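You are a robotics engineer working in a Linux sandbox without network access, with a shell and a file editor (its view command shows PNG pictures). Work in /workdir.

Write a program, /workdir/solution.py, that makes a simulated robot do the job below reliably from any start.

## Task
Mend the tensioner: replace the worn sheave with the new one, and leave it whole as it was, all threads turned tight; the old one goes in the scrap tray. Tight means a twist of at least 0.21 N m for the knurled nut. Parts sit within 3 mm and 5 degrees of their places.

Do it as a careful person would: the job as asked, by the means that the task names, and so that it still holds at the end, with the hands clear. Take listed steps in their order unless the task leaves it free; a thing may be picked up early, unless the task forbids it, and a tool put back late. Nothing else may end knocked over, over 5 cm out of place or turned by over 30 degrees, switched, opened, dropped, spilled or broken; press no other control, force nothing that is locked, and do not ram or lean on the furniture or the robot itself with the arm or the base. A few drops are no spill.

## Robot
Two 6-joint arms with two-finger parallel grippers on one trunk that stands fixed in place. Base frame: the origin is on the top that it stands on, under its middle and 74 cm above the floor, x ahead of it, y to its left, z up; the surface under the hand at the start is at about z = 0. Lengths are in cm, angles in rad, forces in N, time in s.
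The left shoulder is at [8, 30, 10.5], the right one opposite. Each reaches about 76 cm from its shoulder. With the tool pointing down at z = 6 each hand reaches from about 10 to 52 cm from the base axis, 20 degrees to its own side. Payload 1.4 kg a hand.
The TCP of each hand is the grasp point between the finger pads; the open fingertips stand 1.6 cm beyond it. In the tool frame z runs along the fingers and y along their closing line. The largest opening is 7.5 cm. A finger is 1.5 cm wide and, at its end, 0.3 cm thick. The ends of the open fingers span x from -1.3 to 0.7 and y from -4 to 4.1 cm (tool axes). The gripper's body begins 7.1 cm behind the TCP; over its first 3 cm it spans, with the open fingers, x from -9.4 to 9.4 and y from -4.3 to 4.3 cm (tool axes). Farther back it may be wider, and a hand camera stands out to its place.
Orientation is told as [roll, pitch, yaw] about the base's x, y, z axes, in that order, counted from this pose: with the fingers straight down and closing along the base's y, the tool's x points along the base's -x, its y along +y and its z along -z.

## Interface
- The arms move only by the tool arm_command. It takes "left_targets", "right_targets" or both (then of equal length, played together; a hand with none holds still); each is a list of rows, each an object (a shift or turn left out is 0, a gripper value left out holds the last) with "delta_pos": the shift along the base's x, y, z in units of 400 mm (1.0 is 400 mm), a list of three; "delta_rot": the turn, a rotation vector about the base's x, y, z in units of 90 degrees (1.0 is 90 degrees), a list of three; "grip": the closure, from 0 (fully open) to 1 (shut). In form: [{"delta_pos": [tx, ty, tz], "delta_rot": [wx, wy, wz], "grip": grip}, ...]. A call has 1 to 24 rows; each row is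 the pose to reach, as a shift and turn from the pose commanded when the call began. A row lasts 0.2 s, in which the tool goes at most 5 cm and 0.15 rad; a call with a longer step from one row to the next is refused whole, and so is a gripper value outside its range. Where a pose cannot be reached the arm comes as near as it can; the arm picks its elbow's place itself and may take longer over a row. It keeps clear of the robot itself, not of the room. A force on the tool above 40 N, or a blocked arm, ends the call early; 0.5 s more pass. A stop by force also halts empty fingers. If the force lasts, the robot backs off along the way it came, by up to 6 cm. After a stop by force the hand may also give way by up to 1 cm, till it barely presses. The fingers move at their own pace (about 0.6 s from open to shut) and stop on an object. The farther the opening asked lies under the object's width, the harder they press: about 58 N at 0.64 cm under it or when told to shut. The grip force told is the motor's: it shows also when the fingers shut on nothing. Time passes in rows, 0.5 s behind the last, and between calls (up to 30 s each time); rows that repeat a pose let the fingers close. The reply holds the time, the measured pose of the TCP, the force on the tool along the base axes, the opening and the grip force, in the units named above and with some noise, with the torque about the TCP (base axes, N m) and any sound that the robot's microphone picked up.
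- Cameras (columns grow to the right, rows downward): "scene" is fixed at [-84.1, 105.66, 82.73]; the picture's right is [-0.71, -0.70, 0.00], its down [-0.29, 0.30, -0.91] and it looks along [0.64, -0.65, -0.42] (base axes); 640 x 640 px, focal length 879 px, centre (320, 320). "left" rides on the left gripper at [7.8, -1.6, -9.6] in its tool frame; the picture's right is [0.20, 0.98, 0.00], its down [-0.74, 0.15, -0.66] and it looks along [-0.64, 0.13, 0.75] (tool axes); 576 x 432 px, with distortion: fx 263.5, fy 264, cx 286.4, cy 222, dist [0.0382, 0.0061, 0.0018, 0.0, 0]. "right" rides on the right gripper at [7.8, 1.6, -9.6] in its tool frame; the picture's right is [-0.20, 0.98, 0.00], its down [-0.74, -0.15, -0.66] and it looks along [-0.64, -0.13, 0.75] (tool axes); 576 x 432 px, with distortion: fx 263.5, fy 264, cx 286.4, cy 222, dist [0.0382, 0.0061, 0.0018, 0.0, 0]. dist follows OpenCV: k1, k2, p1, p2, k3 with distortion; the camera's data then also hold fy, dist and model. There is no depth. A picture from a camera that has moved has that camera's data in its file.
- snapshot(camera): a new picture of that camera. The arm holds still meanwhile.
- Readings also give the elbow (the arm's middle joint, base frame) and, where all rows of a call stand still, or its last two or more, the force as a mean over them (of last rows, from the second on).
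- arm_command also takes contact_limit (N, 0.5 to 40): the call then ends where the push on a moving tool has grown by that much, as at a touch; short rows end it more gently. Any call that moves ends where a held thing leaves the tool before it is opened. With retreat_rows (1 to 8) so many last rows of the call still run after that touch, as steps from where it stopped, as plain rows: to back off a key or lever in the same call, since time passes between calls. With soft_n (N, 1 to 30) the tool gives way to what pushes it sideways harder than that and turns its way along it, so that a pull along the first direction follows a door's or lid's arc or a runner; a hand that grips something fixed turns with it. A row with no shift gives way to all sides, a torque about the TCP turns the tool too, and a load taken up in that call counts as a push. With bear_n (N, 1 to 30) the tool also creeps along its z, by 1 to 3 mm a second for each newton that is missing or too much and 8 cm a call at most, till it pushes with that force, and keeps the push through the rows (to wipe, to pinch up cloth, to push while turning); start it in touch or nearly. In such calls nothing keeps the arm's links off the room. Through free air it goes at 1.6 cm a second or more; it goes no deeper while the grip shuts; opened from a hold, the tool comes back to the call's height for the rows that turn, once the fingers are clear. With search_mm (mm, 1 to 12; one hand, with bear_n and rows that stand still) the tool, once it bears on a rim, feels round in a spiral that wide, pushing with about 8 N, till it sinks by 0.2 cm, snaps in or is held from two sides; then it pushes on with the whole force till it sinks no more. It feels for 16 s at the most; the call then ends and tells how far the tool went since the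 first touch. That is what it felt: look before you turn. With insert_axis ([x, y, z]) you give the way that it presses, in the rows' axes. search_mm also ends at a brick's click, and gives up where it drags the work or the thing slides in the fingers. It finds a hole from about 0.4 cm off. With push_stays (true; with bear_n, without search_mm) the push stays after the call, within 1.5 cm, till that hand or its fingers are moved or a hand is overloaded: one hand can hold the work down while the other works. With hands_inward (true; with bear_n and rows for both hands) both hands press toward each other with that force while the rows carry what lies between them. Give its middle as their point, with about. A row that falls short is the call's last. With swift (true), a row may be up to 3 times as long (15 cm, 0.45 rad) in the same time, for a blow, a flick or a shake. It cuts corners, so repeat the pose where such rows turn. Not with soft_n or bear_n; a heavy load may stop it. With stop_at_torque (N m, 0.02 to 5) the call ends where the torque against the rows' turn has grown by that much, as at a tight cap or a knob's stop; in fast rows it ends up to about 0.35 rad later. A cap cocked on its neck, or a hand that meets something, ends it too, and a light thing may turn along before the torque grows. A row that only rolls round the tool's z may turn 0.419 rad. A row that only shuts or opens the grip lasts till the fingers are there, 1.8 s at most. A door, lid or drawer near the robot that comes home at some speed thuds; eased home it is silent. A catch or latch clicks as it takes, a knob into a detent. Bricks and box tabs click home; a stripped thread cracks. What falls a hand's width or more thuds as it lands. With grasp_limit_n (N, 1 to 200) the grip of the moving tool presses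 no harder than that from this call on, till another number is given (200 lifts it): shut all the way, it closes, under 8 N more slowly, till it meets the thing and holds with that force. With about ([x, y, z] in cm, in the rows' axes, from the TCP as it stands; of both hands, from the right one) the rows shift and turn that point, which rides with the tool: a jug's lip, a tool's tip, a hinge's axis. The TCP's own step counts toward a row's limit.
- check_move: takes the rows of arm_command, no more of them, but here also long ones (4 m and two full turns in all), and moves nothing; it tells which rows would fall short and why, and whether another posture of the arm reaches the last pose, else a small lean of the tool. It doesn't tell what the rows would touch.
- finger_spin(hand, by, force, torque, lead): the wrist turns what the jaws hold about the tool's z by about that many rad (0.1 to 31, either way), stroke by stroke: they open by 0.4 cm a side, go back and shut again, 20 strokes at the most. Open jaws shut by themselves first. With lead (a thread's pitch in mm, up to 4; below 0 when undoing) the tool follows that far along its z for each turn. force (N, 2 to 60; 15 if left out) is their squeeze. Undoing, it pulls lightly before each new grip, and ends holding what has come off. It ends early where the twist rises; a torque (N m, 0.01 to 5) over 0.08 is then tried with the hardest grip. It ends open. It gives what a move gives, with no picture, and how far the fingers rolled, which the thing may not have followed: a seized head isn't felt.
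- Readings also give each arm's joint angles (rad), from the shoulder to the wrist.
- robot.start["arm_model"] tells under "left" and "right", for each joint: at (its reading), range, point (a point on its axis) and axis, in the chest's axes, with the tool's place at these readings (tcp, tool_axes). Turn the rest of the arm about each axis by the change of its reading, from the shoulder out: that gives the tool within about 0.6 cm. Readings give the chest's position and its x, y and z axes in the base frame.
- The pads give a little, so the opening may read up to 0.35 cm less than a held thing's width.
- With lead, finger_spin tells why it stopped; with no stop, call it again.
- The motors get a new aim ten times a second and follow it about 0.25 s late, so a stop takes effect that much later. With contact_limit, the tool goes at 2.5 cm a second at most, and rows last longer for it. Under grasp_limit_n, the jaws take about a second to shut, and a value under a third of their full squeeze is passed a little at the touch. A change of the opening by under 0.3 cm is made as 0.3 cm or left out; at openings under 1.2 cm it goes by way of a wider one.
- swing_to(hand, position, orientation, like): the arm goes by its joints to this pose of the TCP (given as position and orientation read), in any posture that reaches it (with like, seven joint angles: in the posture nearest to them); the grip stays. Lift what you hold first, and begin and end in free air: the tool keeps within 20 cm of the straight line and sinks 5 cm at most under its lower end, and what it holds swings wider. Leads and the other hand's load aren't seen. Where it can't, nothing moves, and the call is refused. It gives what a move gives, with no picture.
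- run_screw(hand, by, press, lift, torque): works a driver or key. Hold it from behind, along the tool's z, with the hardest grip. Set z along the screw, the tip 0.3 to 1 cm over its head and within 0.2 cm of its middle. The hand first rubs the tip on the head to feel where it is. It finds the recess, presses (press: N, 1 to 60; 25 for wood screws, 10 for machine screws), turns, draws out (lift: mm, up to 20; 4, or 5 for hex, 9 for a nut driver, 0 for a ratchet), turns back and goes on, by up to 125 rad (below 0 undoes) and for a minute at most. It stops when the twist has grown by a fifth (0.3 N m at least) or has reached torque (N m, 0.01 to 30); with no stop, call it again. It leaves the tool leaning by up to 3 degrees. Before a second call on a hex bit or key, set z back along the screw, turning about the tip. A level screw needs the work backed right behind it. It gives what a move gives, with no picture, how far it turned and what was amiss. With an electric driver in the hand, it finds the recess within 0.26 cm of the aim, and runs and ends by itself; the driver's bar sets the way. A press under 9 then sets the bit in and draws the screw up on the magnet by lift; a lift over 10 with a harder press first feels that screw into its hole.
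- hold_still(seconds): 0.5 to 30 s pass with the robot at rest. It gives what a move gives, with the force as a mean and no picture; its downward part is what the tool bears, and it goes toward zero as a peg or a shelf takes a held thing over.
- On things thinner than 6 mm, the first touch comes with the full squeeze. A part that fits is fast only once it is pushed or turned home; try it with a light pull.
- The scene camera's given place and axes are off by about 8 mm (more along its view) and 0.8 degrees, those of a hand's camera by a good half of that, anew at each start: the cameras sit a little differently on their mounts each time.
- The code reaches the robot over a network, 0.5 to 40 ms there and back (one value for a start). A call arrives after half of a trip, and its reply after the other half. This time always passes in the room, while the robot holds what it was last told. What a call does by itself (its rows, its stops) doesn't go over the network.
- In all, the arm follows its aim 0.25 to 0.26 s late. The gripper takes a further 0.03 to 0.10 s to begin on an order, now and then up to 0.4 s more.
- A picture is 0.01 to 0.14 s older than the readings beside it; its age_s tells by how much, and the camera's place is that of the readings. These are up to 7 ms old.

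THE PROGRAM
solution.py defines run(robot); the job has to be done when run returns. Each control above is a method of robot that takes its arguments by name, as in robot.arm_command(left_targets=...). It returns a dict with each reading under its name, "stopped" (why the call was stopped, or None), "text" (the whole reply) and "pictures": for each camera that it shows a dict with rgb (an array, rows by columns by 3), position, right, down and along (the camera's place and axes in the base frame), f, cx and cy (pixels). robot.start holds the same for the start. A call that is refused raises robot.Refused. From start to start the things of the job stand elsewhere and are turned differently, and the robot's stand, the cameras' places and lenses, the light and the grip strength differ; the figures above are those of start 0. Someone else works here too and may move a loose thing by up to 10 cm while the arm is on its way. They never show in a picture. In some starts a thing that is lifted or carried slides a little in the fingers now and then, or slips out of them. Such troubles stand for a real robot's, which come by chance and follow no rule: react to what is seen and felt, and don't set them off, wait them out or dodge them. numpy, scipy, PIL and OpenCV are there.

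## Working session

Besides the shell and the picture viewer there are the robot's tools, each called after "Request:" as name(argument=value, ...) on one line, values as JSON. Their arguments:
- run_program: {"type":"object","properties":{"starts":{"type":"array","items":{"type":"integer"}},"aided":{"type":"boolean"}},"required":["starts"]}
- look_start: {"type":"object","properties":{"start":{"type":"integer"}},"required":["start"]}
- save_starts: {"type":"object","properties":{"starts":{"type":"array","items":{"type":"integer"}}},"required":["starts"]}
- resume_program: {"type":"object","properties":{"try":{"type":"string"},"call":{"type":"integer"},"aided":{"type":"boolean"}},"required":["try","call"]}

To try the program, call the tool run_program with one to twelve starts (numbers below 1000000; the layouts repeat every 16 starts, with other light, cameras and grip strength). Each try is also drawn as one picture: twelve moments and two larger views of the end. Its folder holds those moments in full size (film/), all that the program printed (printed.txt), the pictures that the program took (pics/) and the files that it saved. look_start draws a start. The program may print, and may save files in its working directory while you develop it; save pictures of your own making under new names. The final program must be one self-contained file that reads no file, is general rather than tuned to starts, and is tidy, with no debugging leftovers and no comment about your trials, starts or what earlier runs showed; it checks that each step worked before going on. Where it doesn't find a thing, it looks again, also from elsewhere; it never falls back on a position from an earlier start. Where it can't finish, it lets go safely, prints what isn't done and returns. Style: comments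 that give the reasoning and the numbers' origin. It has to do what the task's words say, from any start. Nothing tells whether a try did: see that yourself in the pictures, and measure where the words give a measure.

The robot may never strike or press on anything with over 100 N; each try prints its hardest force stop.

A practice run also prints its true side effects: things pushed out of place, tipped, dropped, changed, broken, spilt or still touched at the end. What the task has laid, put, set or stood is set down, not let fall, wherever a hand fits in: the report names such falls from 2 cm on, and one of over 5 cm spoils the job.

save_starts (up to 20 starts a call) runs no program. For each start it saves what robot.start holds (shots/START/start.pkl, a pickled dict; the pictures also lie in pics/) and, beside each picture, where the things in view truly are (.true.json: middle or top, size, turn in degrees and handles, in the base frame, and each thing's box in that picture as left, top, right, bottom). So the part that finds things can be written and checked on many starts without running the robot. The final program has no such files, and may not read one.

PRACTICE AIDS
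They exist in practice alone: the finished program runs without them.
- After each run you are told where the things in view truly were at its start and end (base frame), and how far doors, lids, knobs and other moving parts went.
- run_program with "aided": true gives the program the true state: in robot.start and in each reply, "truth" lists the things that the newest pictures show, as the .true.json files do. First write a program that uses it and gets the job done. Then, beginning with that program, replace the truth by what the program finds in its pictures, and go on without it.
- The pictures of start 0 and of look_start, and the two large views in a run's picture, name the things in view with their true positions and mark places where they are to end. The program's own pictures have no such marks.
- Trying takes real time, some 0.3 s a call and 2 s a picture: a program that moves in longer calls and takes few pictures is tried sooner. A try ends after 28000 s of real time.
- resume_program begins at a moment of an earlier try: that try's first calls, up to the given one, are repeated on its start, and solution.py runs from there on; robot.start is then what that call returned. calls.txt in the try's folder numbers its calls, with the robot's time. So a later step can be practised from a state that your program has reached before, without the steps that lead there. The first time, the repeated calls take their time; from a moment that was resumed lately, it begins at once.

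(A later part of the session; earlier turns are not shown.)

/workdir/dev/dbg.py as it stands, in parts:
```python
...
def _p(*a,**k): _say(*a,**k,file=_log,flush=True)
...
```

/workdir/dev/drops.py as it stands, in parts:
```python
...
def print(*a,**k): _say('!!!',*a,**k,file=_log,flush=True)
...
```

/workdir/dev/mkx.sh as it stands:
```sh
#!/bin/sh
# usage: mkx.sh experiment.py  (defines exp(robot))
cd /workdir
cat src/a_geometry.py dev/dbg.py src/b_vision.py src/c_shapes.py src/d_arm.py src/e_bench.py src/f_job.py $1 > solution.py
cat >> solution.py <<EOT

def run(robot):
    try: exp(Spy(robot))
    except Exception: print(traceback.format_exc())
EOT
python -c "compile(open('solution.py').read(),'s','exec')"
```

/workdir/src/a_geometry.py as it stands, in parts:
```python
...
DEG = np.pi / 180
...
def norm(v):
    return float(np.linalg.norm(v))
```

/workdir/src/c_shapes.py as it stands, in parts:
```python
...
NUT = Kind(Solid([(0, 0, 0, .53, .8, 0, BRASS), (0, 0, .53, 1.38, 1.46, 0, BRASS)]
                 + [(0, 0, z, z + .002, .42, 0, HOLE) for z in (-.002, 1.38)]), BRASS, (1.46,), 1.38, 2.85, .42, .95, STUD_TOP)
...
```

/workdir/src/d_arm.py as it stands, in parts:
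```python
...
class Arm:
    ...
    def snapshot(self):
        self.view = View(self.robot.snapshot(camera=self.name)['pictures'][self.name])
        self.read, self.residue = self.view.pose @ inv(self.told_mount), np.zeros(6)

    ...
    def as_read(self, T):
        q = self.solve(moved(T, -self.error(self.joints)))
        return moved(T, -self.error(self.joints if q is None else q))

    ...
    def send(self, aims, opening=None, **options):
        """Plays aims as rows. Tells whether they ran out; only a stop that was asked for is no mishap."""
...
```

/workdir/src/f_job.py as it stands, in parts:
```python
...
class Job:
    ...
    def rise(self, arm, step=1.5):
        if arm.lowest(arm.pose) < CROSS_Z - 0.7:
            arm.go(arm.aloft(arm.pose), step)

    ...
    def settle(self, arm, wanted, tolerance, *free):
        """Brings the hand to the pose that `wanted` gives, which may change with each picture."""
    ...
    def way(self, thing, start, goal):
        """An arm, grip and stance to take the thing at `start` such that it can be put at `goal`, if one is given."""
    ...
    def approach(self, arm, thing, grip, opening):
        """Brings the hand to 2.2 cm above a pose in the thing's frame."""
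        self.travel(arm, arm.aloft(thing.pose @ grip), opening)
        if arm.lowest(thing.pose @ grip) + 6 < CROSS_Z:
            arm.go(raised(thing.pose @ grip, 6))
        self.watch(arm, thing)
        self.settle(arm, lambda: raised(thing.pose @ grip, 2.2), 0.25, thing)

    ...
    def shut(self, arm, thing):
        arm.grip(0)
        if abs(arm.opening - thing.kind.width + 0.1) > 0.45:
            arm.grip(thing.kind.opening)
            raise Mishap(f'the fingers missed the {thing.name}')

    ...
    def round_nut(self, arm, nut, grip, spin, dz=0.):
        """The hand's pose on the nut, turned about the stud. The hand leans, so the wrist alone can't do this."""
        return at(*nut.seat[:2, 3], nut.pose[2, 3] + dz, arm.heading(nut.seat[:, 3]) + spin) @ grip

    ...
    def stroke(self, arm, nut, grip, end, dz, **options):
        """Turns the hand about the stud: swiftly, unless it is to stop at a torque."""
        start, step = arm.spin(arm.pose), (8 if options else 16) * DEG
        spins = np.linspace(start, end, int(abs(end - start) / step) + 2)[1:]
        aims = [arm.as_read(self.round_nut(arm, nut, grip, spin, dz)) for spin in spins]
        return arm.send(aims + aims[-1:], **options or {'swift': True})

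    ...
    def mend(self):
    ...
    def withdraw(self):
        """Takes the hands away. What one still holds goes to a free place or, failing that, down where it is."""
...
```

Request:
run_program(starts=[50000,50001,50002,50003,50004,50005,50006,50007,50008,50009,50010,50011])

```text
start 50000: the program ran to its end; ended at 933 s after 656 calls; force stops 0; side effects: none; picture: runs/039_start50000/film.png
truly, at the start (base frame, cm): sheave middle [25.5, 10.5, 3.0], turned -90.0 degrees; sheave middle [25.5, -0.5, 3.0], turned -90.0 degrees; sheave middle [25.5, 10.5, 6.3], turned -90.0 degrees; sheave middle [23.2, 32.9, 1.2], turned 83.0 degrees; tie bar middle [25.5, 5.0, 9.0], turned -90.0 degrees; knurled nut middle [25.5, 10.5, 10.2], turned -90.0 degrees; knurled nut middle [25.5, -0.5, 10.2], turned -90.0 degrees; worn sheave middle [25.5, -0.5, 6.3], turned -90.0 degrees; scrap top [21.2, -21.8, 0.4], turned -73.0 degrees; scrap tray middle [21.2, -21.8, 1.6], turned -73.0 degrees; repair clipboard middle [58.0, -43.0, 0.6], turned -99.0 degrees; tensioner leaflet middle [53.3, 1.0, 13.3], turned -78.0 degrees; sheave grease tin middle [63.0, 50.0, 3.8], turned -131.0 degrees
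truly, at the end (base frame, cm): sheave middle [25.5, 10.5, 3.0], turned -90.0 degrees; sheave middle [25.5, -0.5, 3.0], turned -90.0 degrees; sheave middle [25.5, 10.5, 6.3], turned -90.0 degrees; shaft spacer middle [25.5, 10.5, 8.0], turned -90.0 degrees; sheave middle [25.5, -0.5, 6.3], turned -43.0 degrees; shaft spacer middle [25.5, -0.5, 8.0], turned -92.0 degrees; tie bar middle [25.4, 5.0, 9.0], turned -90.0 degrees; knurled nut middle [25.5, 10.5, 10.2], turned 177.0 degrees; knurled nut middle [25.5, -0.5, 10.2], turned -171.0 degrees; worn sheave middle [21.2, -21.8, 1.6], turned -60.0 degrees; scrap top [21.2, -21.8, 0.4], turned -73.0 degrees; scrap tray middle [21.2, -21.8, 1.6], turned -73.0 degrees; repair clipboard middle [58.0, -43.0, 0.6], turned -99.0 degrees; sheave grease tin middle [63.0, 50.0, 3.8], turned -131.0 degrees
Trying again: the left nut is not where it was.

start 50001: the program ran to its end; ended at 917 s after 659 calls; force stops 0; side effects: none; picture: runs/039_start50001/film.png
truly, at the start (base frame, cm): sheave middle [30.5, 0.5, 3.0], turned -90.0 degrees; sheave middle [30.5, -10.5, 3.0], turned -90.0 degrees; sheave middle [30.5, 0.5, 6.3], turned -90.0 degrees; shaft spacer middle [30.5, 0.5, 8.0], turned -90.0 degrees; sheave middle [31.9, 20.1, 1.2], turned 78.0 degrees; shaft spacer middle [30.5, -10.5, 8.0], turned -90.0 degrees; tie bar middle [30.5, -5.0, 9.0], turned -90.0 degrees; knurled nut middle [30.5, 0.5, 10.2], turned -90.0 degrees; knurled nut middle [30.5, -10.5, 10.2], turned -90.0 degrees; worn sheave middle [30.5, -10.5, 6.3], turned -90.0 degrees; scrap tray middle [23.9, -25.7, 1.6], turned -91.0 degrees; tensioner leaflet middle [56.4, -6.4, 13.3], turned -74.0 degrees; sheave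 grease tin middle [68.0, 40.0, 3.8], turned -131.0 degrees; repair clipboard middle [63.0, -53.0, 0.6], turned -99.0 degrees
truly, at the end (base frame, cm): sheave middle [30.5, 0.5, 3.0], turned -90.0 degrees; sheave middle [30.5, -10.5, 3.0], turned -90.0 degrees; sheave middle [30.5, 0.5, 6.3], turned -90.0 degrees; shaft spacer middle [30.5, 0.5, 8.0], turned -90.0 degrees; sheave middle [30.5, -10.5, 6.3], turned 41.0 degrees; shaft spacer middle [30.5, -10.5, 8.0], turned -84.0 degrees; tie bar middle [30.5, -5.1, 9.0], turned -90.0 degrees; knurled nut middle [30.5, 0.5, 10.2], turned 142.0 degrees; knurled nut middle [30.5, -10.5, 10.2], turned 166.0 degrees; worn sheave middle [24.5, -25.8, 1.6], turned -87.0 degrees; scrap top [23.9, -25.7, 0.4], turned -91.0 degrees; scrap tray middle [23.9, -25.7, 1.6], turned -91.0 degrees; repair clipboard middle [63.0, -53.0, 0.6], turned -99.0 degrees

start 50002: the program ran to its end; ended at 905 s after 653 calls; force stops 0; side effects: none; picture: runs/039_start50002/film.png
truly, at the start (base frame, cm): sheave middle [30.5, 0.5, 3.0], turned -90.0 degrees; sheave middle [30.5, -10.5, 3.0], turned -90.0 degrees; sheave middle [30.5, 0.5, 6.3], turned -90.0 degrees; shaft spacer middle [30.5, 0.5, 8.0], turned -90.0 degrees; sheave middle [9.3, 12.9, 1.2], turned -123.0 degrees; shaft spacer middle [30.5, -10.5, 8.0], turned -90.0 degrees; tie bar middle [30.5, -5.0, 9.0], turned -90.0 degrees; knurled nut middle [30.5, 0.5, 10.2], turned -90.0 degrees; knurled nut middle [30.5, -10.5, 10.2], turned -90.0 degrees; worn sheave middle [30.5, -10.5, 6.3], turned -90.0 degrees; scrap top [22.5, -33.6, 0.4], turned -107.0 degrees; scrap tray middle [22.5, -33.6, 1.6], turned -107.0 degrees; sheave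 grease tin middle [68.0, 40.0, 3.8], turned -131.0 degrees; tensioner leaflet middle [63.3, 7.9, 13.3], turned -90.0 degrees; repair clipboard middle [63.0, -53.0, 0.6], turned -99.0 degrees
truly, at the end (base frame, cm): sheave middle [30.5, 0.5, 3.0], turned -90.0 degrees; sheave middle [30.5, -10.5, 3.0], turned -90.0 degrees; sheave middle [30.5, 0.5, 6.3], turned -90.0 degrees; shaft spacer middle [30.5, 0.5, 8.0], turned -90.0 degrees; sheave middle [30.5, -10.5, 6.3], turned 159.0 degrees; shaft spacer middle [30.5, -10.5, 8.0], turned -120.0 degrees; tie bar middle [30.4, -4.9, 9.0], turned -90.0 degrees; knurled nut middle [30.5, 0.5, 10.2], turned 176.0 degrees; knurled nut middle [30.5, -10.5, 10.2], turned 169.0 degrees; worn sheave middle [22.5, -33.4, 1.6], turned -82.0 degrees; scrap top [22.5, -33.6, 0.4], turned -107.0 degrees; scrap tray middle [22.5, -33.6, 1.6], turned -107.0 degrees; repair clipboard middle [63.0, -53.0, 0.6], turned -99.0 degrees
Trying again: the right upper spacer is not where it was.

start 50003: the program ran to its end; ended at 915 s after 660 calls; force stops 0; side effects: none; picture: runs/039_start50003/film.png
truly, at the start (base frame, cm): sheave middle [25.5, -4.5, 3.0], turned -90.0 degrees; sheave middle [25.5, -15.5, 3.0], turned -90.0 degrees; sheave middle [25.5, -4.5, 6.3], turned -90.0 degrees; shaft spacer middle [25.5, -4.5, 8.0], turned -90.0 degrees; sheave middle [14.2, 18.3, 1.2], turned -4.0 degrees; shaft spacer middle [25.5, -15.5, 8.0], turned -90.0 degrees; tie bar middle [25.5, -10.0, 9.0], turned -90.0 degrees; knurled nut middle [25.5, -4.5, 10.2], turned -90.0 degrees; knurled nut middle [25.5, -15.5, 10.2], turned -90.0 degrees; worn sheave middle [25.5, -15.5, 6.3], turned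 -90.0 degrees; scrap top [37.9, -32.0, 0.4], turned -93.0 degrees; scrap tray middle [37.9, -32.0, 1.6], turned -93.0 degrees; sheave grease tin middle [63.0, 35.0, 3.8], turned -131.0 degrees; tensioner leaflet middle [59.6, -7.3, 13.3], turned -90.0 degrees; repair clipboard middle [58.0, -58.0, 0.6], turned -99.0 degrees
truly, at the end (base frame, cm): sheave middle [25.5, -4.5, 3.0], turned -90.0 degrees; sheave middle [25.5, -15.5, 3.0], turned -90.0 degrees; shaft spacer middle [25.5, -15.5, 4.7], turned -90.0 degrees; sheave middle [25.5, -4.5, 6.3], turned -90.0 degrees; shaft spacer middle [25.5, -4.5, 8.0], turned -90.0 degrees; sheave middle [25.5, -15.5, 6.3], turned -50.0 degrees; shaft spacer middle [25.5, -15.5, 8.0], turned -88.0 degrees; tie bar middle [25.4, -10.0, 9.0], turned -90.0 degrees; knurled nut middle [25.5, -4.5, 10.2], turned -178.0 degrees; knurled nut middle [25.5, -15.5, 10.2], turned 166.0 degrees; worn sheave middle [38.1, -32.0, 1.6], turned -129.0 degrees; scrap top [37.9, -32.0, 0.4], turned -93.0 degrees; scrap tray middle [37.9, -32.0, 1.6], turned -93.0 degrees; sheave grease tin middle [63.0, 35.0, 3.8], turned -131.0 degrees; repair clipboard middle [58.0, -58.0, 0.6], turned -99.0 degrees

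start 50004: the program ran to its end; ended at 925 s after 645 calls; force stops 0; side effects: none; picture: runs/039_start50004/film.png
truly, at the start (base frame, cm): sheave middle [25.5, 0.5, 3.0], turned -90.0 degrees; sheave middle [25.5, -10.5, 3.0], turned -90.0 degrees; sheave middle [25.5, 0.5, 6.3], turned -90.0 degrees; sheave middle [9.0, 14.1, 1.2], turned -131.0 degrees; tie bar middle [25.5, -5.0, 9.0], turned -90.0 degrees; knurled nut middle [25.5, 0.5, 10.2], turned -90.0 degrees; knurled nut middle [25.5, -10.5, 10.2], turned -90.0 degrees; worn sheave middle [25.5, -10.5, 6.3], turned -90.0 degrees; scrap top [25.1, -28.5, 0.4], turned -88.0 degrees; scrap tray middle [25.1, -28.5, 1.6], turned -88.0 degrees; tensioner leaflet middle [49.1, 8.7, 13.3], turned -86.0 degrees; repair clipboard middle [58.0, -53.0, 0.6], turned -99.0 degrees; sheave grease tin middle [63.0, 40.0, 3.8], turned -131.0 degrees
truly, at the end (base frame, cm): sheave middle [25.5, 0.5, 3.0], turned -90.0 degrees; sheave middle [25.5, -10.5, 3.0], turned -90.0 degrees; sheave middle [25.5, 0.5, 6.3], turned -90.0 degrees; shaft spacer middle [25.5, 0.5, 8.0], turned -90.0 degrees; sheave middle [25.5, -10.5, 6.3], turned 171.0 degrees; shaft spacer middle [25.5, -10.5, 8.0], turned -89.0 degrees; tie bar middle [25.6, -5.0, 9.0], turned -90.0 degrees; knurled nut middle [25.5, 0.5, 10.2], turned 136.0 degrees; knurled nut middle [25.5, -10.5, 10.2], turned 174.0 degrees; worn sheave middle [25.6, -28.7, 1.6], turned -129.0 degrees; scrap top [25.1, -28.5, 0.4], turned -88.0 degrees; scrap tray middle [25.1, -28.5, 1.6], turned -88.0 degrees; sheave grease tin middle [63.0, 40.0, 3.8], turned -131.0 degrees; tensioner leaflet middle [49.1, 8.7, 13.3], turned -86.0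 degrees; repair clipboard middle [58.0, -53.0, 0.6], turned -99.0 degrees

start 50005: the program ran to its end; ended at 910 s after 649 calls; force stops 0; side effects: none; picture: runs/039_start50005/film.png
truly, at the start (base frame, cm): sheave middle [30.5, 10.5, 3.0], turned -90.0 degrees; sheave middle [30.5, -0.5, 3.0], turned -90.0 degrees; sheave middle [30.5, 10.5, 6.3], turned -90.0 degrees; shaft spacer middle [30.5, 10.5, 8.0], turned -90.0 degrees; sheave middle [25.7, 25.6, 1.2], turned 142.0 degrees; shaft spacer middle [30.5, -0.5, 8.0], turned -90.0 degrees; tie bar middle [30.5, 5.0, 9.0], turned -90.0 degrees; knurled nut middle [30.5, 10.5, 10.2], turned -90.0 degrees; knurled nut middle [30.5, -0.5, 10.2], turned -90.0 degrees; worn sheave middle [30.5, -0.5, 6.3], turned -90.0 degrees; scrap top [23.2, -23.8, 0.4], turned -76.0 degrees; scrap tray middle [23.2, -23.8, 1.6], turned -76.0 degrees; tensioner leaflet middle [54.4, 2.7, 13.3], turned -108.0 degrees; repair clipboard middle [63.0, -43.0, 0.6], turned -99.0 degrees; sheave grease tin middle [68.0, 50.0, 3.8], turned -131.0 degrees
truly, at the end (base frame, cm): sheave middle [30.5, 10.5, 3.0], turned -90.0 degrees; sheave middle [30.5, -0.5, 3.0], turned -90.0 degrees; sheave middle [30.5, 10.5, 6.3], turned -90.0 degrees; shaft spacer middle [30.5, 10.5, 8.0], turned -90.0 degrees; sheave middle [30.5, -0.5, 6.3], turned 79.0 degrees; shaft spacer middle [30.5, -0.5, 8.0], turned -90.0 degrees; tie bar middle [30.5, 5.0, 9.0], turned -90.0 degrees; knurled nut middle [30.5, 10.5, 10.2], turned 176.0 degrees; knurled nut middle [30.5, -0.5, 10.2], turned -138.0 degrees; worn sheave middle [23.5, -23.6, 1.6], turned -95.0 degrees; scrap top [23.2, -23.8, 0.4], turned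 -76.0 degrees; scrap tray middle [23.2, -23.8, 1.6], turned -76.0 degrees; sheave grease tin middle [68.0, 50.0, 3.8], turned -131.0 degrees; repair clipboard middle [63.0, -43.0, 0.6], turned -99.0 degrees

start 50006: the program ran to its end; ended at 884 s after 652 calls; force stops 0; side effects: none; picture: runs/039_start50006/film.png
truly, at the start (base frame, cm): sheave middle [30.5, -4.5, 3.0], turned -90.0 degrees; sheave middle [30.5, -15.5, 3.0], turned -90.0 degrees; sheave middle [30.5, -4.5, 6.3], turned -90.0 degrees; shaft spacer middle [30.5, -4.5, 8.0], turned -90.0 degrees; sheave middle [17.6, 12.3, 1.2], turned 13.0 degrees; shaft spacer middle [30.5, -15.5, 8.0], turned -90.0 degrees; tie bar middle [30.5, -10.0, 9.0], turned -90.0 degrees; knurled nut middle [30.5, -4.5, 10.2], turned -90.0 degrees; knurled nut middle [30.5, -15.5, 10.2], turned -90.0 degrees; worn sheave middle [30.5, -15.5, 6.3], turned -90.0 degrees; scrap top [23.8, -36.6, 0.4], turned -70.0 degrees; scrap tray middle [23.8, -36.6, 1.6], turned -70.0 degrees; tensioner leaflet middle [52.8, -9.0, 13.3], turned -86.0 degrees; sheave grease tin middle [68.0, 35.0, 3.8], turned -131.0 degrees; repair clipboard middle [63.0, -58.0, 0.6], turned -99.0 degrees
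truly, at the end (base frame, cm): sheave middle [30.5, -4.5, 3.0], turned -90.0 degrees; sheave middle [30.5, -15.5, 3.0], turned -90.0 degrees; sheave middle [30.5, -4.5, 6.3], turned -90.0 degrees; shaft spacer middle [30.5, -4.5, 8.0], turned -90.0 degrees; sheave middle [30.5, -15.5, 6.3], turned -35.0 degrees; shaft spacer middle [30.5, -15.5, 8.0], turned -89.0 degrees; tie bar middle [30.4, -10.0, 9.0], turned -90.0 degrees; knurled nut middle [30.5, -4.5, 10.2], turned 178.0 degrees; knurled nut middle [30.5, -15.5, 10.2], turned -25.0 degrees; worn sheave middle [23.9, -36.6, 1.6], turned -141.0 degrees; scrap top [23.8, -36.6, 0.4], turned -70.0 degrees; scrap tray middle [23.8, -36.6, 1.6], turned -70.0 degrees; sheave grease tin middle [68.0, 35.0, 3.8], turned -131.0 degrees; tensioner leaflet middle [52.8, -9.0, 13.3], turned -86.0 degrees

start 50007: the program ran to its end; ended at 920 s after 655 calls; force stops 0; side effects: none; picture: runs/039_start50007/film.png
truly, at the start (base frame, cm): sheave middle [30.5, 15.5, 3.0], turned -90.0 degrees; sheave middle [30.5, 4.5, 3.0], turned -90.0 degrees; sheave middle [30.5, 15.5, 6.3], turned -90.0 degrees; sheave middle [28.9, 33.1, 1.2], turned 111.0 degrees; tie bar middle [30.5, 10.0, 9.0], turned -90.0 degrees; knurled nut middle [30.5, 15.5, 10.2], turned -90.0 degrees; knurled nut middle [30.5, 4.5, 10.2], turned -90.0 degrees; worn sheave middle [30.5, 4.5, 6.3], turned -90.0 degrees; scrap top [27.6, -11.7, 0.4], turned -102.0 degrees; tensioner leaflet middle [53.6, 21.3, 13.3], turned -100.0 degrees; scrap tray middle [27.6, -11.7, 1.6], turned -102.0 degrees; repair clipboard middle [63.0, -38.0, 0.6], turned -99.0 degrees; sheave grease tin middle [68.0, 55.0, 3.8], turned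 -131.0 degrees
truly, at the end (base frame, cm): sheave middle [30.5, 15.5, 3.0], turned -90.0 degrees; sheave middle [30.5, 4.5, 3.0], turned -90.0 degrees; sheave middle [30.5, 15.5, 6.3], turned -90.0 degrees; shaft spacer middle [30.5, 15.5, 8.0], turned -90.0 degrees; sheave middle [30.5, 4.5, 6.3], turned 61.0 degrees; shaft spacer middle [30.5, 4.5, 8.0], turned -90.0 degrees; tie bar middle [30.4, 9.9, 9.0], turned -90.0 degrees; knurled nut middle [30.5, 15.5, 10.2], turned -168.0 degrees; knurled nut middle [30.5, 4.5, 10.2], turned 179.0 degrees; worn sheave middle [27.7, -11.8, 1.6], turned -106.0 degrees; scrap top [27.6, -11.7, 0.4], turned -102.0 degrees; scrap tray middle [27.6, -11.7, 1.6], turned -102.0 degrees; tensioner leaflet middle [53.6, 21.3, 13.3], turned -100.0 degrees; repair clipboard middle [63.0, -38.0, 0.6], turned -99.0 degrees

start 50008: the program ran to its end; ended at 873 s after 615 calls; force stops 0; side effects: none; picture: runs/039_start50008/film.png
truly, at the start (base frame, cm): sheave middle [30.5, -4.5, 3.0], turned -90.0 degrees; sheave middle [30.5, -15.5, 3.0], turned -90.0 degrees; sheave middle [30.5, -4.5, 6.3], turned -90.0 degrees; shaft spacer middle [30.5, -4.5, 8.0], turned -90.0 degrees; sheave middle [13.3, 10.5, 1.2], turned -22.0 degrees; tie bar middle [30.5, -10.0, 9.0], turned -90.0 degrees; knurled nut middle [30.5, -4.5, 10.2], turned -90.0 degrees; knurled nut middle [30.5, -15.5, 10.2], turned -90.0 degrees; worn sheave middle [30.5, -15.5, 6.3], turned -90.0 degrees; scrap top [22.8, -36.3, 0.4], turned -81.0 degrees; scrap tray middle [22.8, -36.3, 1.6], turned -81.0 degrees; tensioner leaflet middle [60.0, -14.9, 13.3], turned -102.0 degrees; sheave grease tin middle [68.0, 35.0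, 3.8], turned -131.0 degrees; repair clipboard middle [63.0, -58.0, 0.6], turned -99.0 degrees
truly, at the end (base frame, cm): sheave middle [30.5, -15.5, 3.0], turned -90.0 degrees; sheave middle [30.5, -15.5, 6.3], turned -72.0 degrees; tie bar middle [30.5, -10.0, 9.0], turned -91.0 degrees; knurled nut middle [30.5, -15.5, 10.2], turned 161.0 degrees; worn sheave middle [22.8, -36.3, 1.6], turned -81.0 degrees; scrap top [22.8, -36.3, 0.4], turned -81.0 degrees; scrap tray middle [22.8, -36.3, 1.6], turned -81.0 degrees; tensioner leaflet middle [60.0, -14.9, 13.3], turned -102.0 degrees

start 50009: the program ran to its end; ended at 1024 s after 714 calls; force stops 0; side effects: none; picture: runs/039_start50009/film.png
truly, at the start (base frame, cm): sheave middle [30.5, 5.5, 3.0], turned -90.0 degrees; sheave middle [30.5, -5.5, 3.0], turned -90.0 degrees; sheave middle [30.5, 5.5, 6.3], turned -90.0 degrees; shaft spacer middle [30.5, 5.5, 8.0], turned -90.0 degrees; sheave middle [27.8, 22.6, 1.2], turned -116.0 degrees; shaft spacer middle [30.5, -5.5, 8.0], turned -90.0 degrees; tie bar middle [30.5, 0.0, 9.0], turned -90.0 degrees; knurled nut middle [30.5, 5.5, 10.2], turned -90.0 degrees; knurled nut middle [30.5, -5.5, 10.2], turned -90.0 degrees; worn sheave middle [30.5, -5.5, 6.3], turned -90.0 degrees; tensioner leaflet middle [52.3, 9.9, 13.3], turned -89.0 degrees; scrap tray middle [20.1, -23.0, 1.6], turned -84.0 degrees; repair clipboard middle [63.0, -48.0, 0.6], turned -99.0 degrees; sheave grease tin middle [68.0, 45.0, 3.8], turned -131.0 degrees
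truly, at the end (base frame, cm): sheave middle [30.5, 5.5, 3.0], turned -90.0 degrees; sheave middle [30.5, -5.5, 3.0], turned -90.0 degrees; sheave middle [30.5, 5.5, 6.3], turned -90.0 degrees; shaft spacer middle [30.5, 5.5, 8.0], turned -90.0 degrees; sheave middle [30.5, -5.5, 6.3], turned -154.0 degrees; shaft spacer middle [30.5, -5.5, 8.0], turned -97.0 degrees; tie bar middle [30.4, 0.1, 9.0], turned -90.0 degrees; knurled nut middle [30.5, 5.5, 10.2], turned 180.0 degrees; knurled nut middle [30.5, -5.5, 10.2], turned -178.0 degrees; worn sheave middle [20.1, -22.9, 1.6], turned -48.0 degrees; scrap tray middle [20.1, -23.0, 1.6], turned -84.0 degrees; tensioner leaflet middle [52.3, 9.9, 13.3], turned -89.0 degrees; repair clipboard middle [63.0, -48.0, 0.6], turned -99.0 degrees
Trying again: the right arm stopped: stopped in row 9 (right hand): the held thing left the tool; the commanded pose is now the measured one.
Trying again: the right upper spacer is not where it was.

start 50010: the program ran to its end; ended at 902 s after 654 calls; force stops 0; side effects: none; picture: runs/039_start50010/film.png
truly, at the start (base frame, cm): sheave middle [30.5, 5.5, 3.0], turned -90.0 degrees; sheave middle [30.5, -5.5, 3.0], turned -90.0 degrees; sheave middle [30.5, 5.5, 6.3], turned -90.0 degrees; shaft spacer middle [30.5, 5.5, 8.0], turned -90.0 degrees; sheave middle [34.1, 23.8, 1.2], turned -172.0 degrees; shaft spacer middle [30.5, -5.5, 8.0], turned -90.0 degrees; tie bar middle [30.5, 0.0, 9.0], turned -90.0 degrees; knurled nut middle [30.5, 5.5, 10.2], turned -90.0 degrees; knurled nut middle [30.5, -5.5, 10.2], turned -90.0 degrees; worn sheave middle [30.5, -5.5, 6.3], turned -90.0 degrees; scrap top [28.1, -22.9, 0.4], turned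 -77.0 degrees; scrap tray middle [28.1, -22.9, 1.6], turned -77.0 degrees; tensioner leaflet middle [56.3, -9.9, 13.3], turned -74.0 degrees; repair clipboard middle [63.0, -48.0, 0.6], turned -99.0 degrees; sheave grease tin middle [68.0, 45.0, 3.8], turned -131.0 degrees
truly, at the end (base frame, cm): sheave middle [30.5, 5.5, 3.0], turned -90.0 degrees; sheave middle [30.5, -5.5, 3.0], turned -90.0 degrees; sheave middle [30.5, 5.5, 6.3], turned -90.0 degrees; shaft spacer middle [30.5, 5.5, 8.0], turned -90.0 degrees; sheave middle [30.5, -5.5, 6.3], turned 146.0 degrees; shaft spacer middle [30.5, -5.5, 8.0], turned -89.0 degrees; tie bar middle [30.4, -0.1, 9.0], turned -90.0 degrees; knurled nut middle [30.5, 5.5, 10.2], turned 179.0 degrees; knurled nut middle [30.5, -5.5, 10.2], turned 176.0 degrees; worn sheave middle [28.0, -22.9, 1.6], turned -119.0 degrees; scrap top [28.1, -22.9, 0.4], turned -77.0 degrees; scrap tray middle [28.1, -22.9, 1.6], turned -77.0 degrees; repair clipboard middle [63.0, -48.0, 0.6], turned -99.0 degrees; tensioner leaflet middle [56.3, -9.9, 13.3], turned -74.0 degrees

start 50011: the program ran to its end; ended at 938 s after 658 calls; force stops 0; side effects: none; picture: runs/039_start50011/film.png
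truly, at the start (base frame, cm): sheave middle [30.5, 10.5, 3.0], turned -90.0 degrees; sheave middle [30.5, -0.5, 3.0], turned -90.0 degrees; sheave middle [30.5, 10.5, 6.3], turned -90.0 degrees; shaft spacer middle [30.5, 10.5, 8.0], turned -90.0 degrees; sheave middle [33.4, 31.2, 1.2], turned 11.0 degrees; shaft spacer middle [30.5, -0.5, 8.0], turned -90.0 degrees; tie bar middle [30.5, 5.0, 9.0], turned -90.0 degrees; knurled nut middle [30.5, 10.5, 10.2], turned -90.0 degrees; knurled nut middle [30.5, -0.5, 10.2], turned -90.0 degrees; worn sheave middle [30.5, -0.5, 6.3], turned -90.0 degrees; scrap tray middle [24.9, -21.8, 1.6], turned -67.0 degrees; repair clipboard middle [63.0, -43.0, 0.6], turned -99.0 degrees; tensioner leaflet middle [52.5, -1.4, 13.3], turned -107.0 degrees; sheave grease tin middle [68.0, 50.0, 3.8], turned -131.0 degrees
truly, at the end (base frame, cm): sheave middle [30.5, 10.5, 3.0], turned -90.0 degrees; sheave middle [30.5, -0.5, 3.0], turned -90.0 degrees; sheave middle [30.5, 10.5, 6.3], turned -90.0 degrees; shaft spacer middle [30.5, 10.5, 8.0], turned -90.0 degrees; sheave middle [30.5, -0.5, 6.3], turned -43.0 degrees; shaft spacer middle [30.5, -0.5, 8.0], turned -91.0 degrees; tie bar middle [30.5, 5.0, 9.0], turned -90.0 degrees; knurled nut middle [30.5, 10.5, 10.2], turned -177.0 degrees; knurled nut middle [30.5, -0.5, 10.2], turned -178.0 degrees; worn sheave middle [25.0, -21.8, 1.6], turned -119.0 degrees; scrap tray middle [24.9, -21.8, 1.6], turned -67.0 degrees; repair clipboard middle [63.0, -43.0, 0.6], turned -99.0 degrees; sheave grease tin middle [68.0, 50.0, 3.8], turned -131.0 degrees
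Trying again: the place for the right upper spacer is no longer free.
```

View /workdir/runs/039_start50008/film.png

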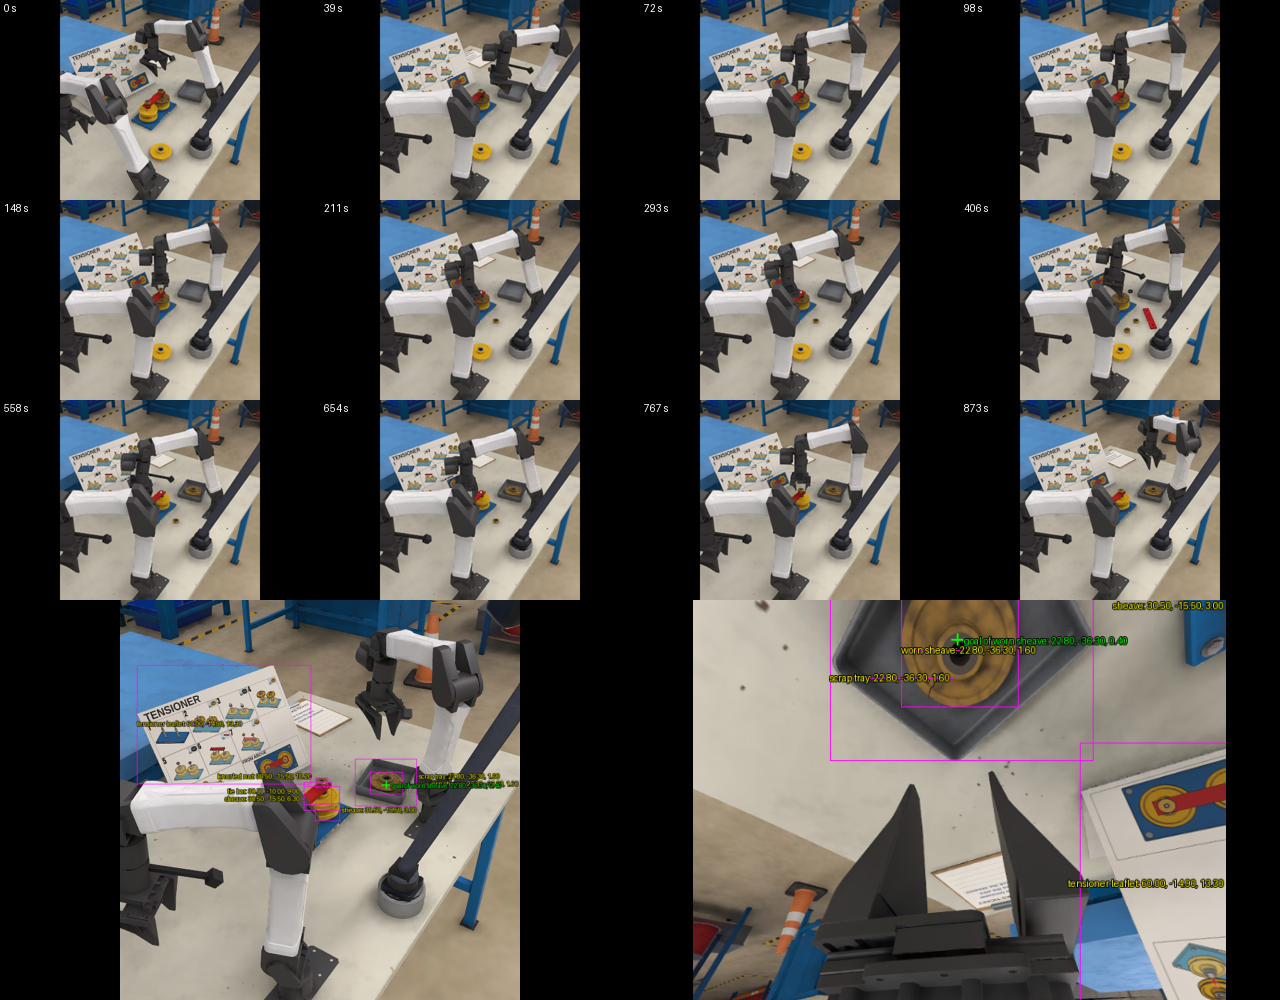

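```bash
cd /workdir && cp solution.py dev/solution_v6.py && cp -r src dev/src_v6 && ls runs/039_start50008 runs/039_start50008/film && cat runs/039_start50008/printed.txt && tail -20 runs/039_start50008/calls.txt | cut -c1-220; ls runs/039_start50008/pics | tail -5
```

```text
runs/039_start50008:
calls.txt
film
film.png
pics
printed.txt
solution.py

runs/039_start50008/film:
00_0s.png
01_39s.png
02_72s.png
03_98s.png
04_148s.png
05_211s.png
06_293s.png
07_406s.png
08_558s.png
09_654s.png
10_767s.png
11_873s.png
596 847.4 s snapshot
597 848.4 s arm_command
598 851.6 s arm_command
599 852.5 s arm_command
600 857.5 s arm_command
601 857.5 s snapshot
602 858.6 s arm_command
603 859.8 s arm_command
604 860.7 s arm_command
605 861.7 s arm_command
606 862.6 s arm_command
607 863.6 s arm_command
608 864.5 s arm_command
609 865.4 s arm_command
610 866.4 s arm_command
611 867.3 s arm_command
612 868.3 s arm_command
613 870.0 s arm_command
614 870.0 s snapshot
615 873.1 s arm_command
649_right.png
655_right.json
655_right.png
668_right.json
668_right.png
```

```bash
cd /workdir && cat > dev/ends.py <<'EOT'
import sys,glob,os,cv2,numpy as np
ims=[]
for d in sorted(glob.glob(f'/workdir/runs/{sys.argv[1]}_*')):
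    p=sorted(glob.glob(d+'/pics/*.png'),key=lambda s:int(os.path.basename(s).split('_')[0]))[-1]
    im=cv2.resize(cv2.imread(p),(384,288),interpolation=cv2.INTER_AREA)
    cv2.putText(im,os.path.basename(d),(4,280),0,.6,(0,255,255),2); ims.append(im)
while len(ims)%4: ims.append(ims[0]*0)
cv2.imwrite(f'/workdir/pics/ends_{sys.argv[1]}.png',np.vstack([np.hstack(ims[i:i+4]) for i in range(0,len(ims),4)]))
EOT
python dev/ends.py 039
```

```text
(no output)
```

View /workdir/pics/ends_039.png

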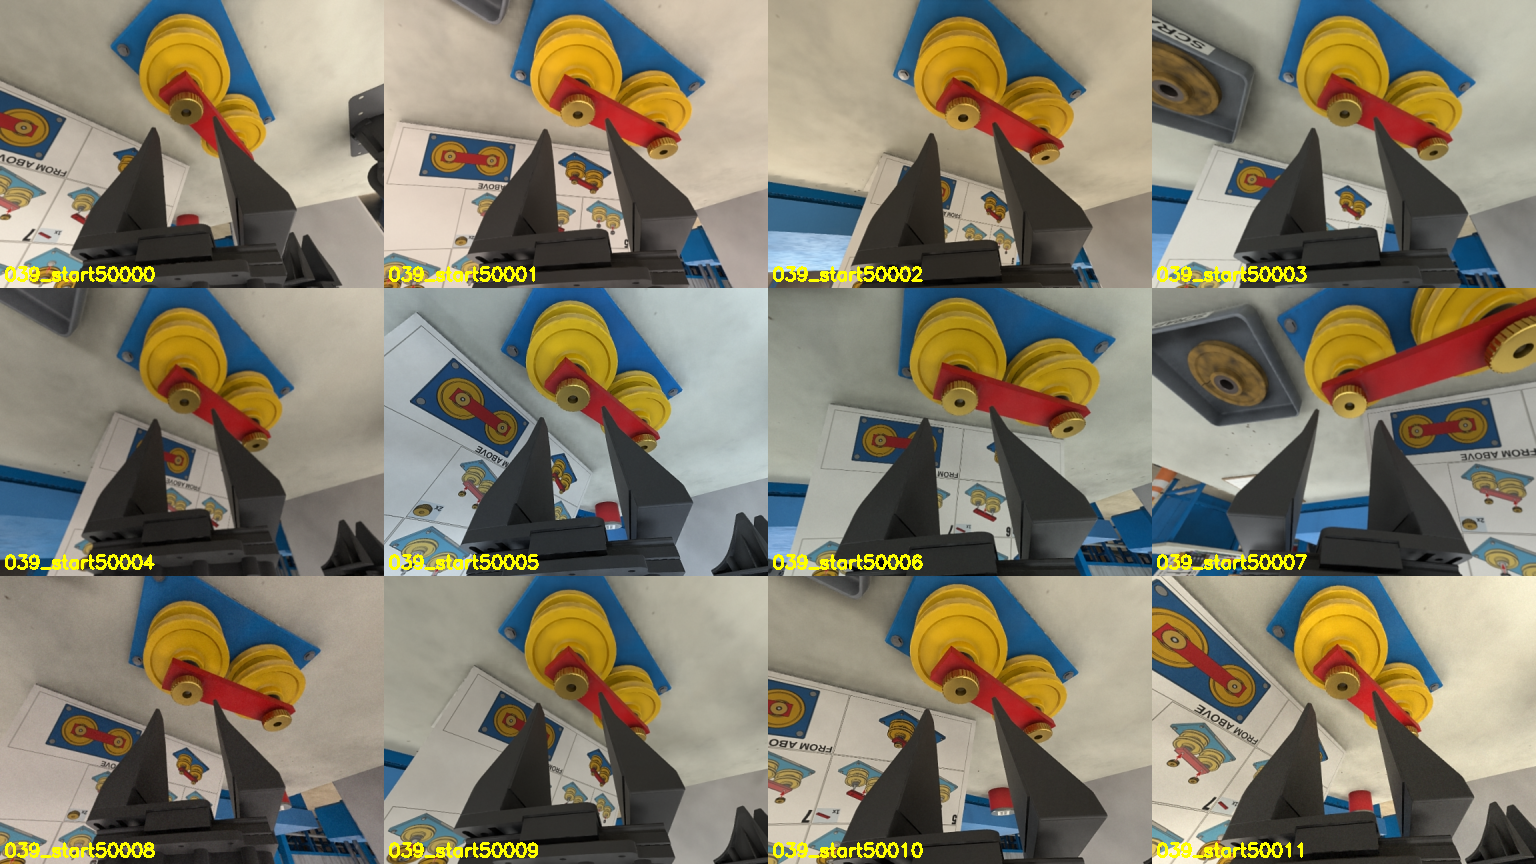

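```bash
cd /workdir && cat dev/drops.py && cat > dev/tightcheck.py <<'EOT'
def exp(robot):
    job = Job(robot)
    try:
        job.mend()
    except Mishap as mishap:
        print(f'Given up: {mishap}. Not done: {"; ".join(job.todo)}.')
        job.withdraw(); _p('END given up'); return
    _p('END job done')
    for nut in job.bench.nuts[::-1]:
        arm, grip, stance = job.way(nut, nut.pose, nut.seat)
        nut.pose = stance
        job.approach(arm, nut, grip, NUT.opening)
        job.settle(arm, lambda: nut.pose @ grip, 0.15, nut)
        job.stroke(arm, nut, grip, 30 * DEG, .2)
        free = []
        for spin in (27, 24, 21, 18):
            arm.send([arm.as_read(job.round_nut(arm, nut, grip, spin * DEG, .2))] * 2); free.append(arm.torque)
        job.shut(arm, nut)
        out = []
        for spin in np.arange(16, -12, -2):
            arm.send([arm.as_read(job.round_nut(arm, nut, grip, spin * DEG, .2))] * 2)
            tr = robot.snapshot(camera=arm.name)['truth']
            ys = [t['yaw'] for t in tr if 'nut' in t['name'] and norm(np.array(t['centre'][:2]) - nut.seat[:2, 3]) < 4]
            out.append(f'{arm.torque - np.mean(free[1:]):.2f}@{ys[0] if ys else None}')
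            if arm.torque > 0.7: break
        _p('CHECK', nut.name, 'free', np.round(free, 2), ' '.join(out))
        arm.grip(NUT.opening)
        job.rise(arm)
    job.withdraw()
EOT
sh dev/mkx.sh dev/tightcheck.py
```

```text
P_DROP,MAX_DROPS,KINDS=0.45,4,(NUT,SPACER,BAR,SHEAVE,WORN)
def print(*a,**k): _say('!!!',*a,**k,file=_log,flush=True)
def exp(robot):
    seed=int(os.getcwd().split('start')[-1]); rng=np.random.default_rng(seed)
    job=Job(robot); travel=job.travel; persist=job.persist; st=dict(n=0,armed=False)
    def brought(step,thing=None,place=None):
        if thing is None: return persist(step)
        p=P_DROP*(0.4 if thing.kind in (SHEAVE,WORN) else 1)
        st['armed']=thing.kind in KINDS and st['n']<MAX_DROPS and rng.random()<p
        persist(step,thing,place)
    def travelled(arm,T,opening=None):
        if arm.held and st['armed']:
            st['armed']=False; st['n']+=1; thing=arm.held
            a=arm.pose; x=gap(a,T); d=rng.uniform(0,min(12,norm(x[:3])))
            mid=moved(a,x*d/norm(x[:3]))
            az=rng.uniform(0,6.28); ang=rng.uniform(0,(30 if thing.kind in (NUT,SPACER) else 12))*DEG
            tip=moved(mid,np.r_[0,0,0,ang*np.cos(az),ang*np.sin(az),0])
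            tip=arm.over(tip,CROSS_Z)
            arm.go(tip if arm.reaches(tip) else mid)
            on=moved(arm.aim,np.r_[x[:3]/norm(x[:3])*2,0,0,0])
            _p('DROP',thing.name,(arm.pose@thing.pose)[:3,3],round(ang/DEG))
            arm.send([on],thing.kind.width+0.8); arm.grip(0)
            raise Mishap('dropped on purpose')
        travel(arm,T,opening)
    job.travel,job.persist=travelled,brought
    try: job.mend(); _say('done',st['n'])
    except Mishap as m: print('Given up',m); _say('given up',m,st['n'])
    job.withdraw()
    _p('END real',round(time.time()-DBG.t0),'cpu',round(time.process_time()))
```

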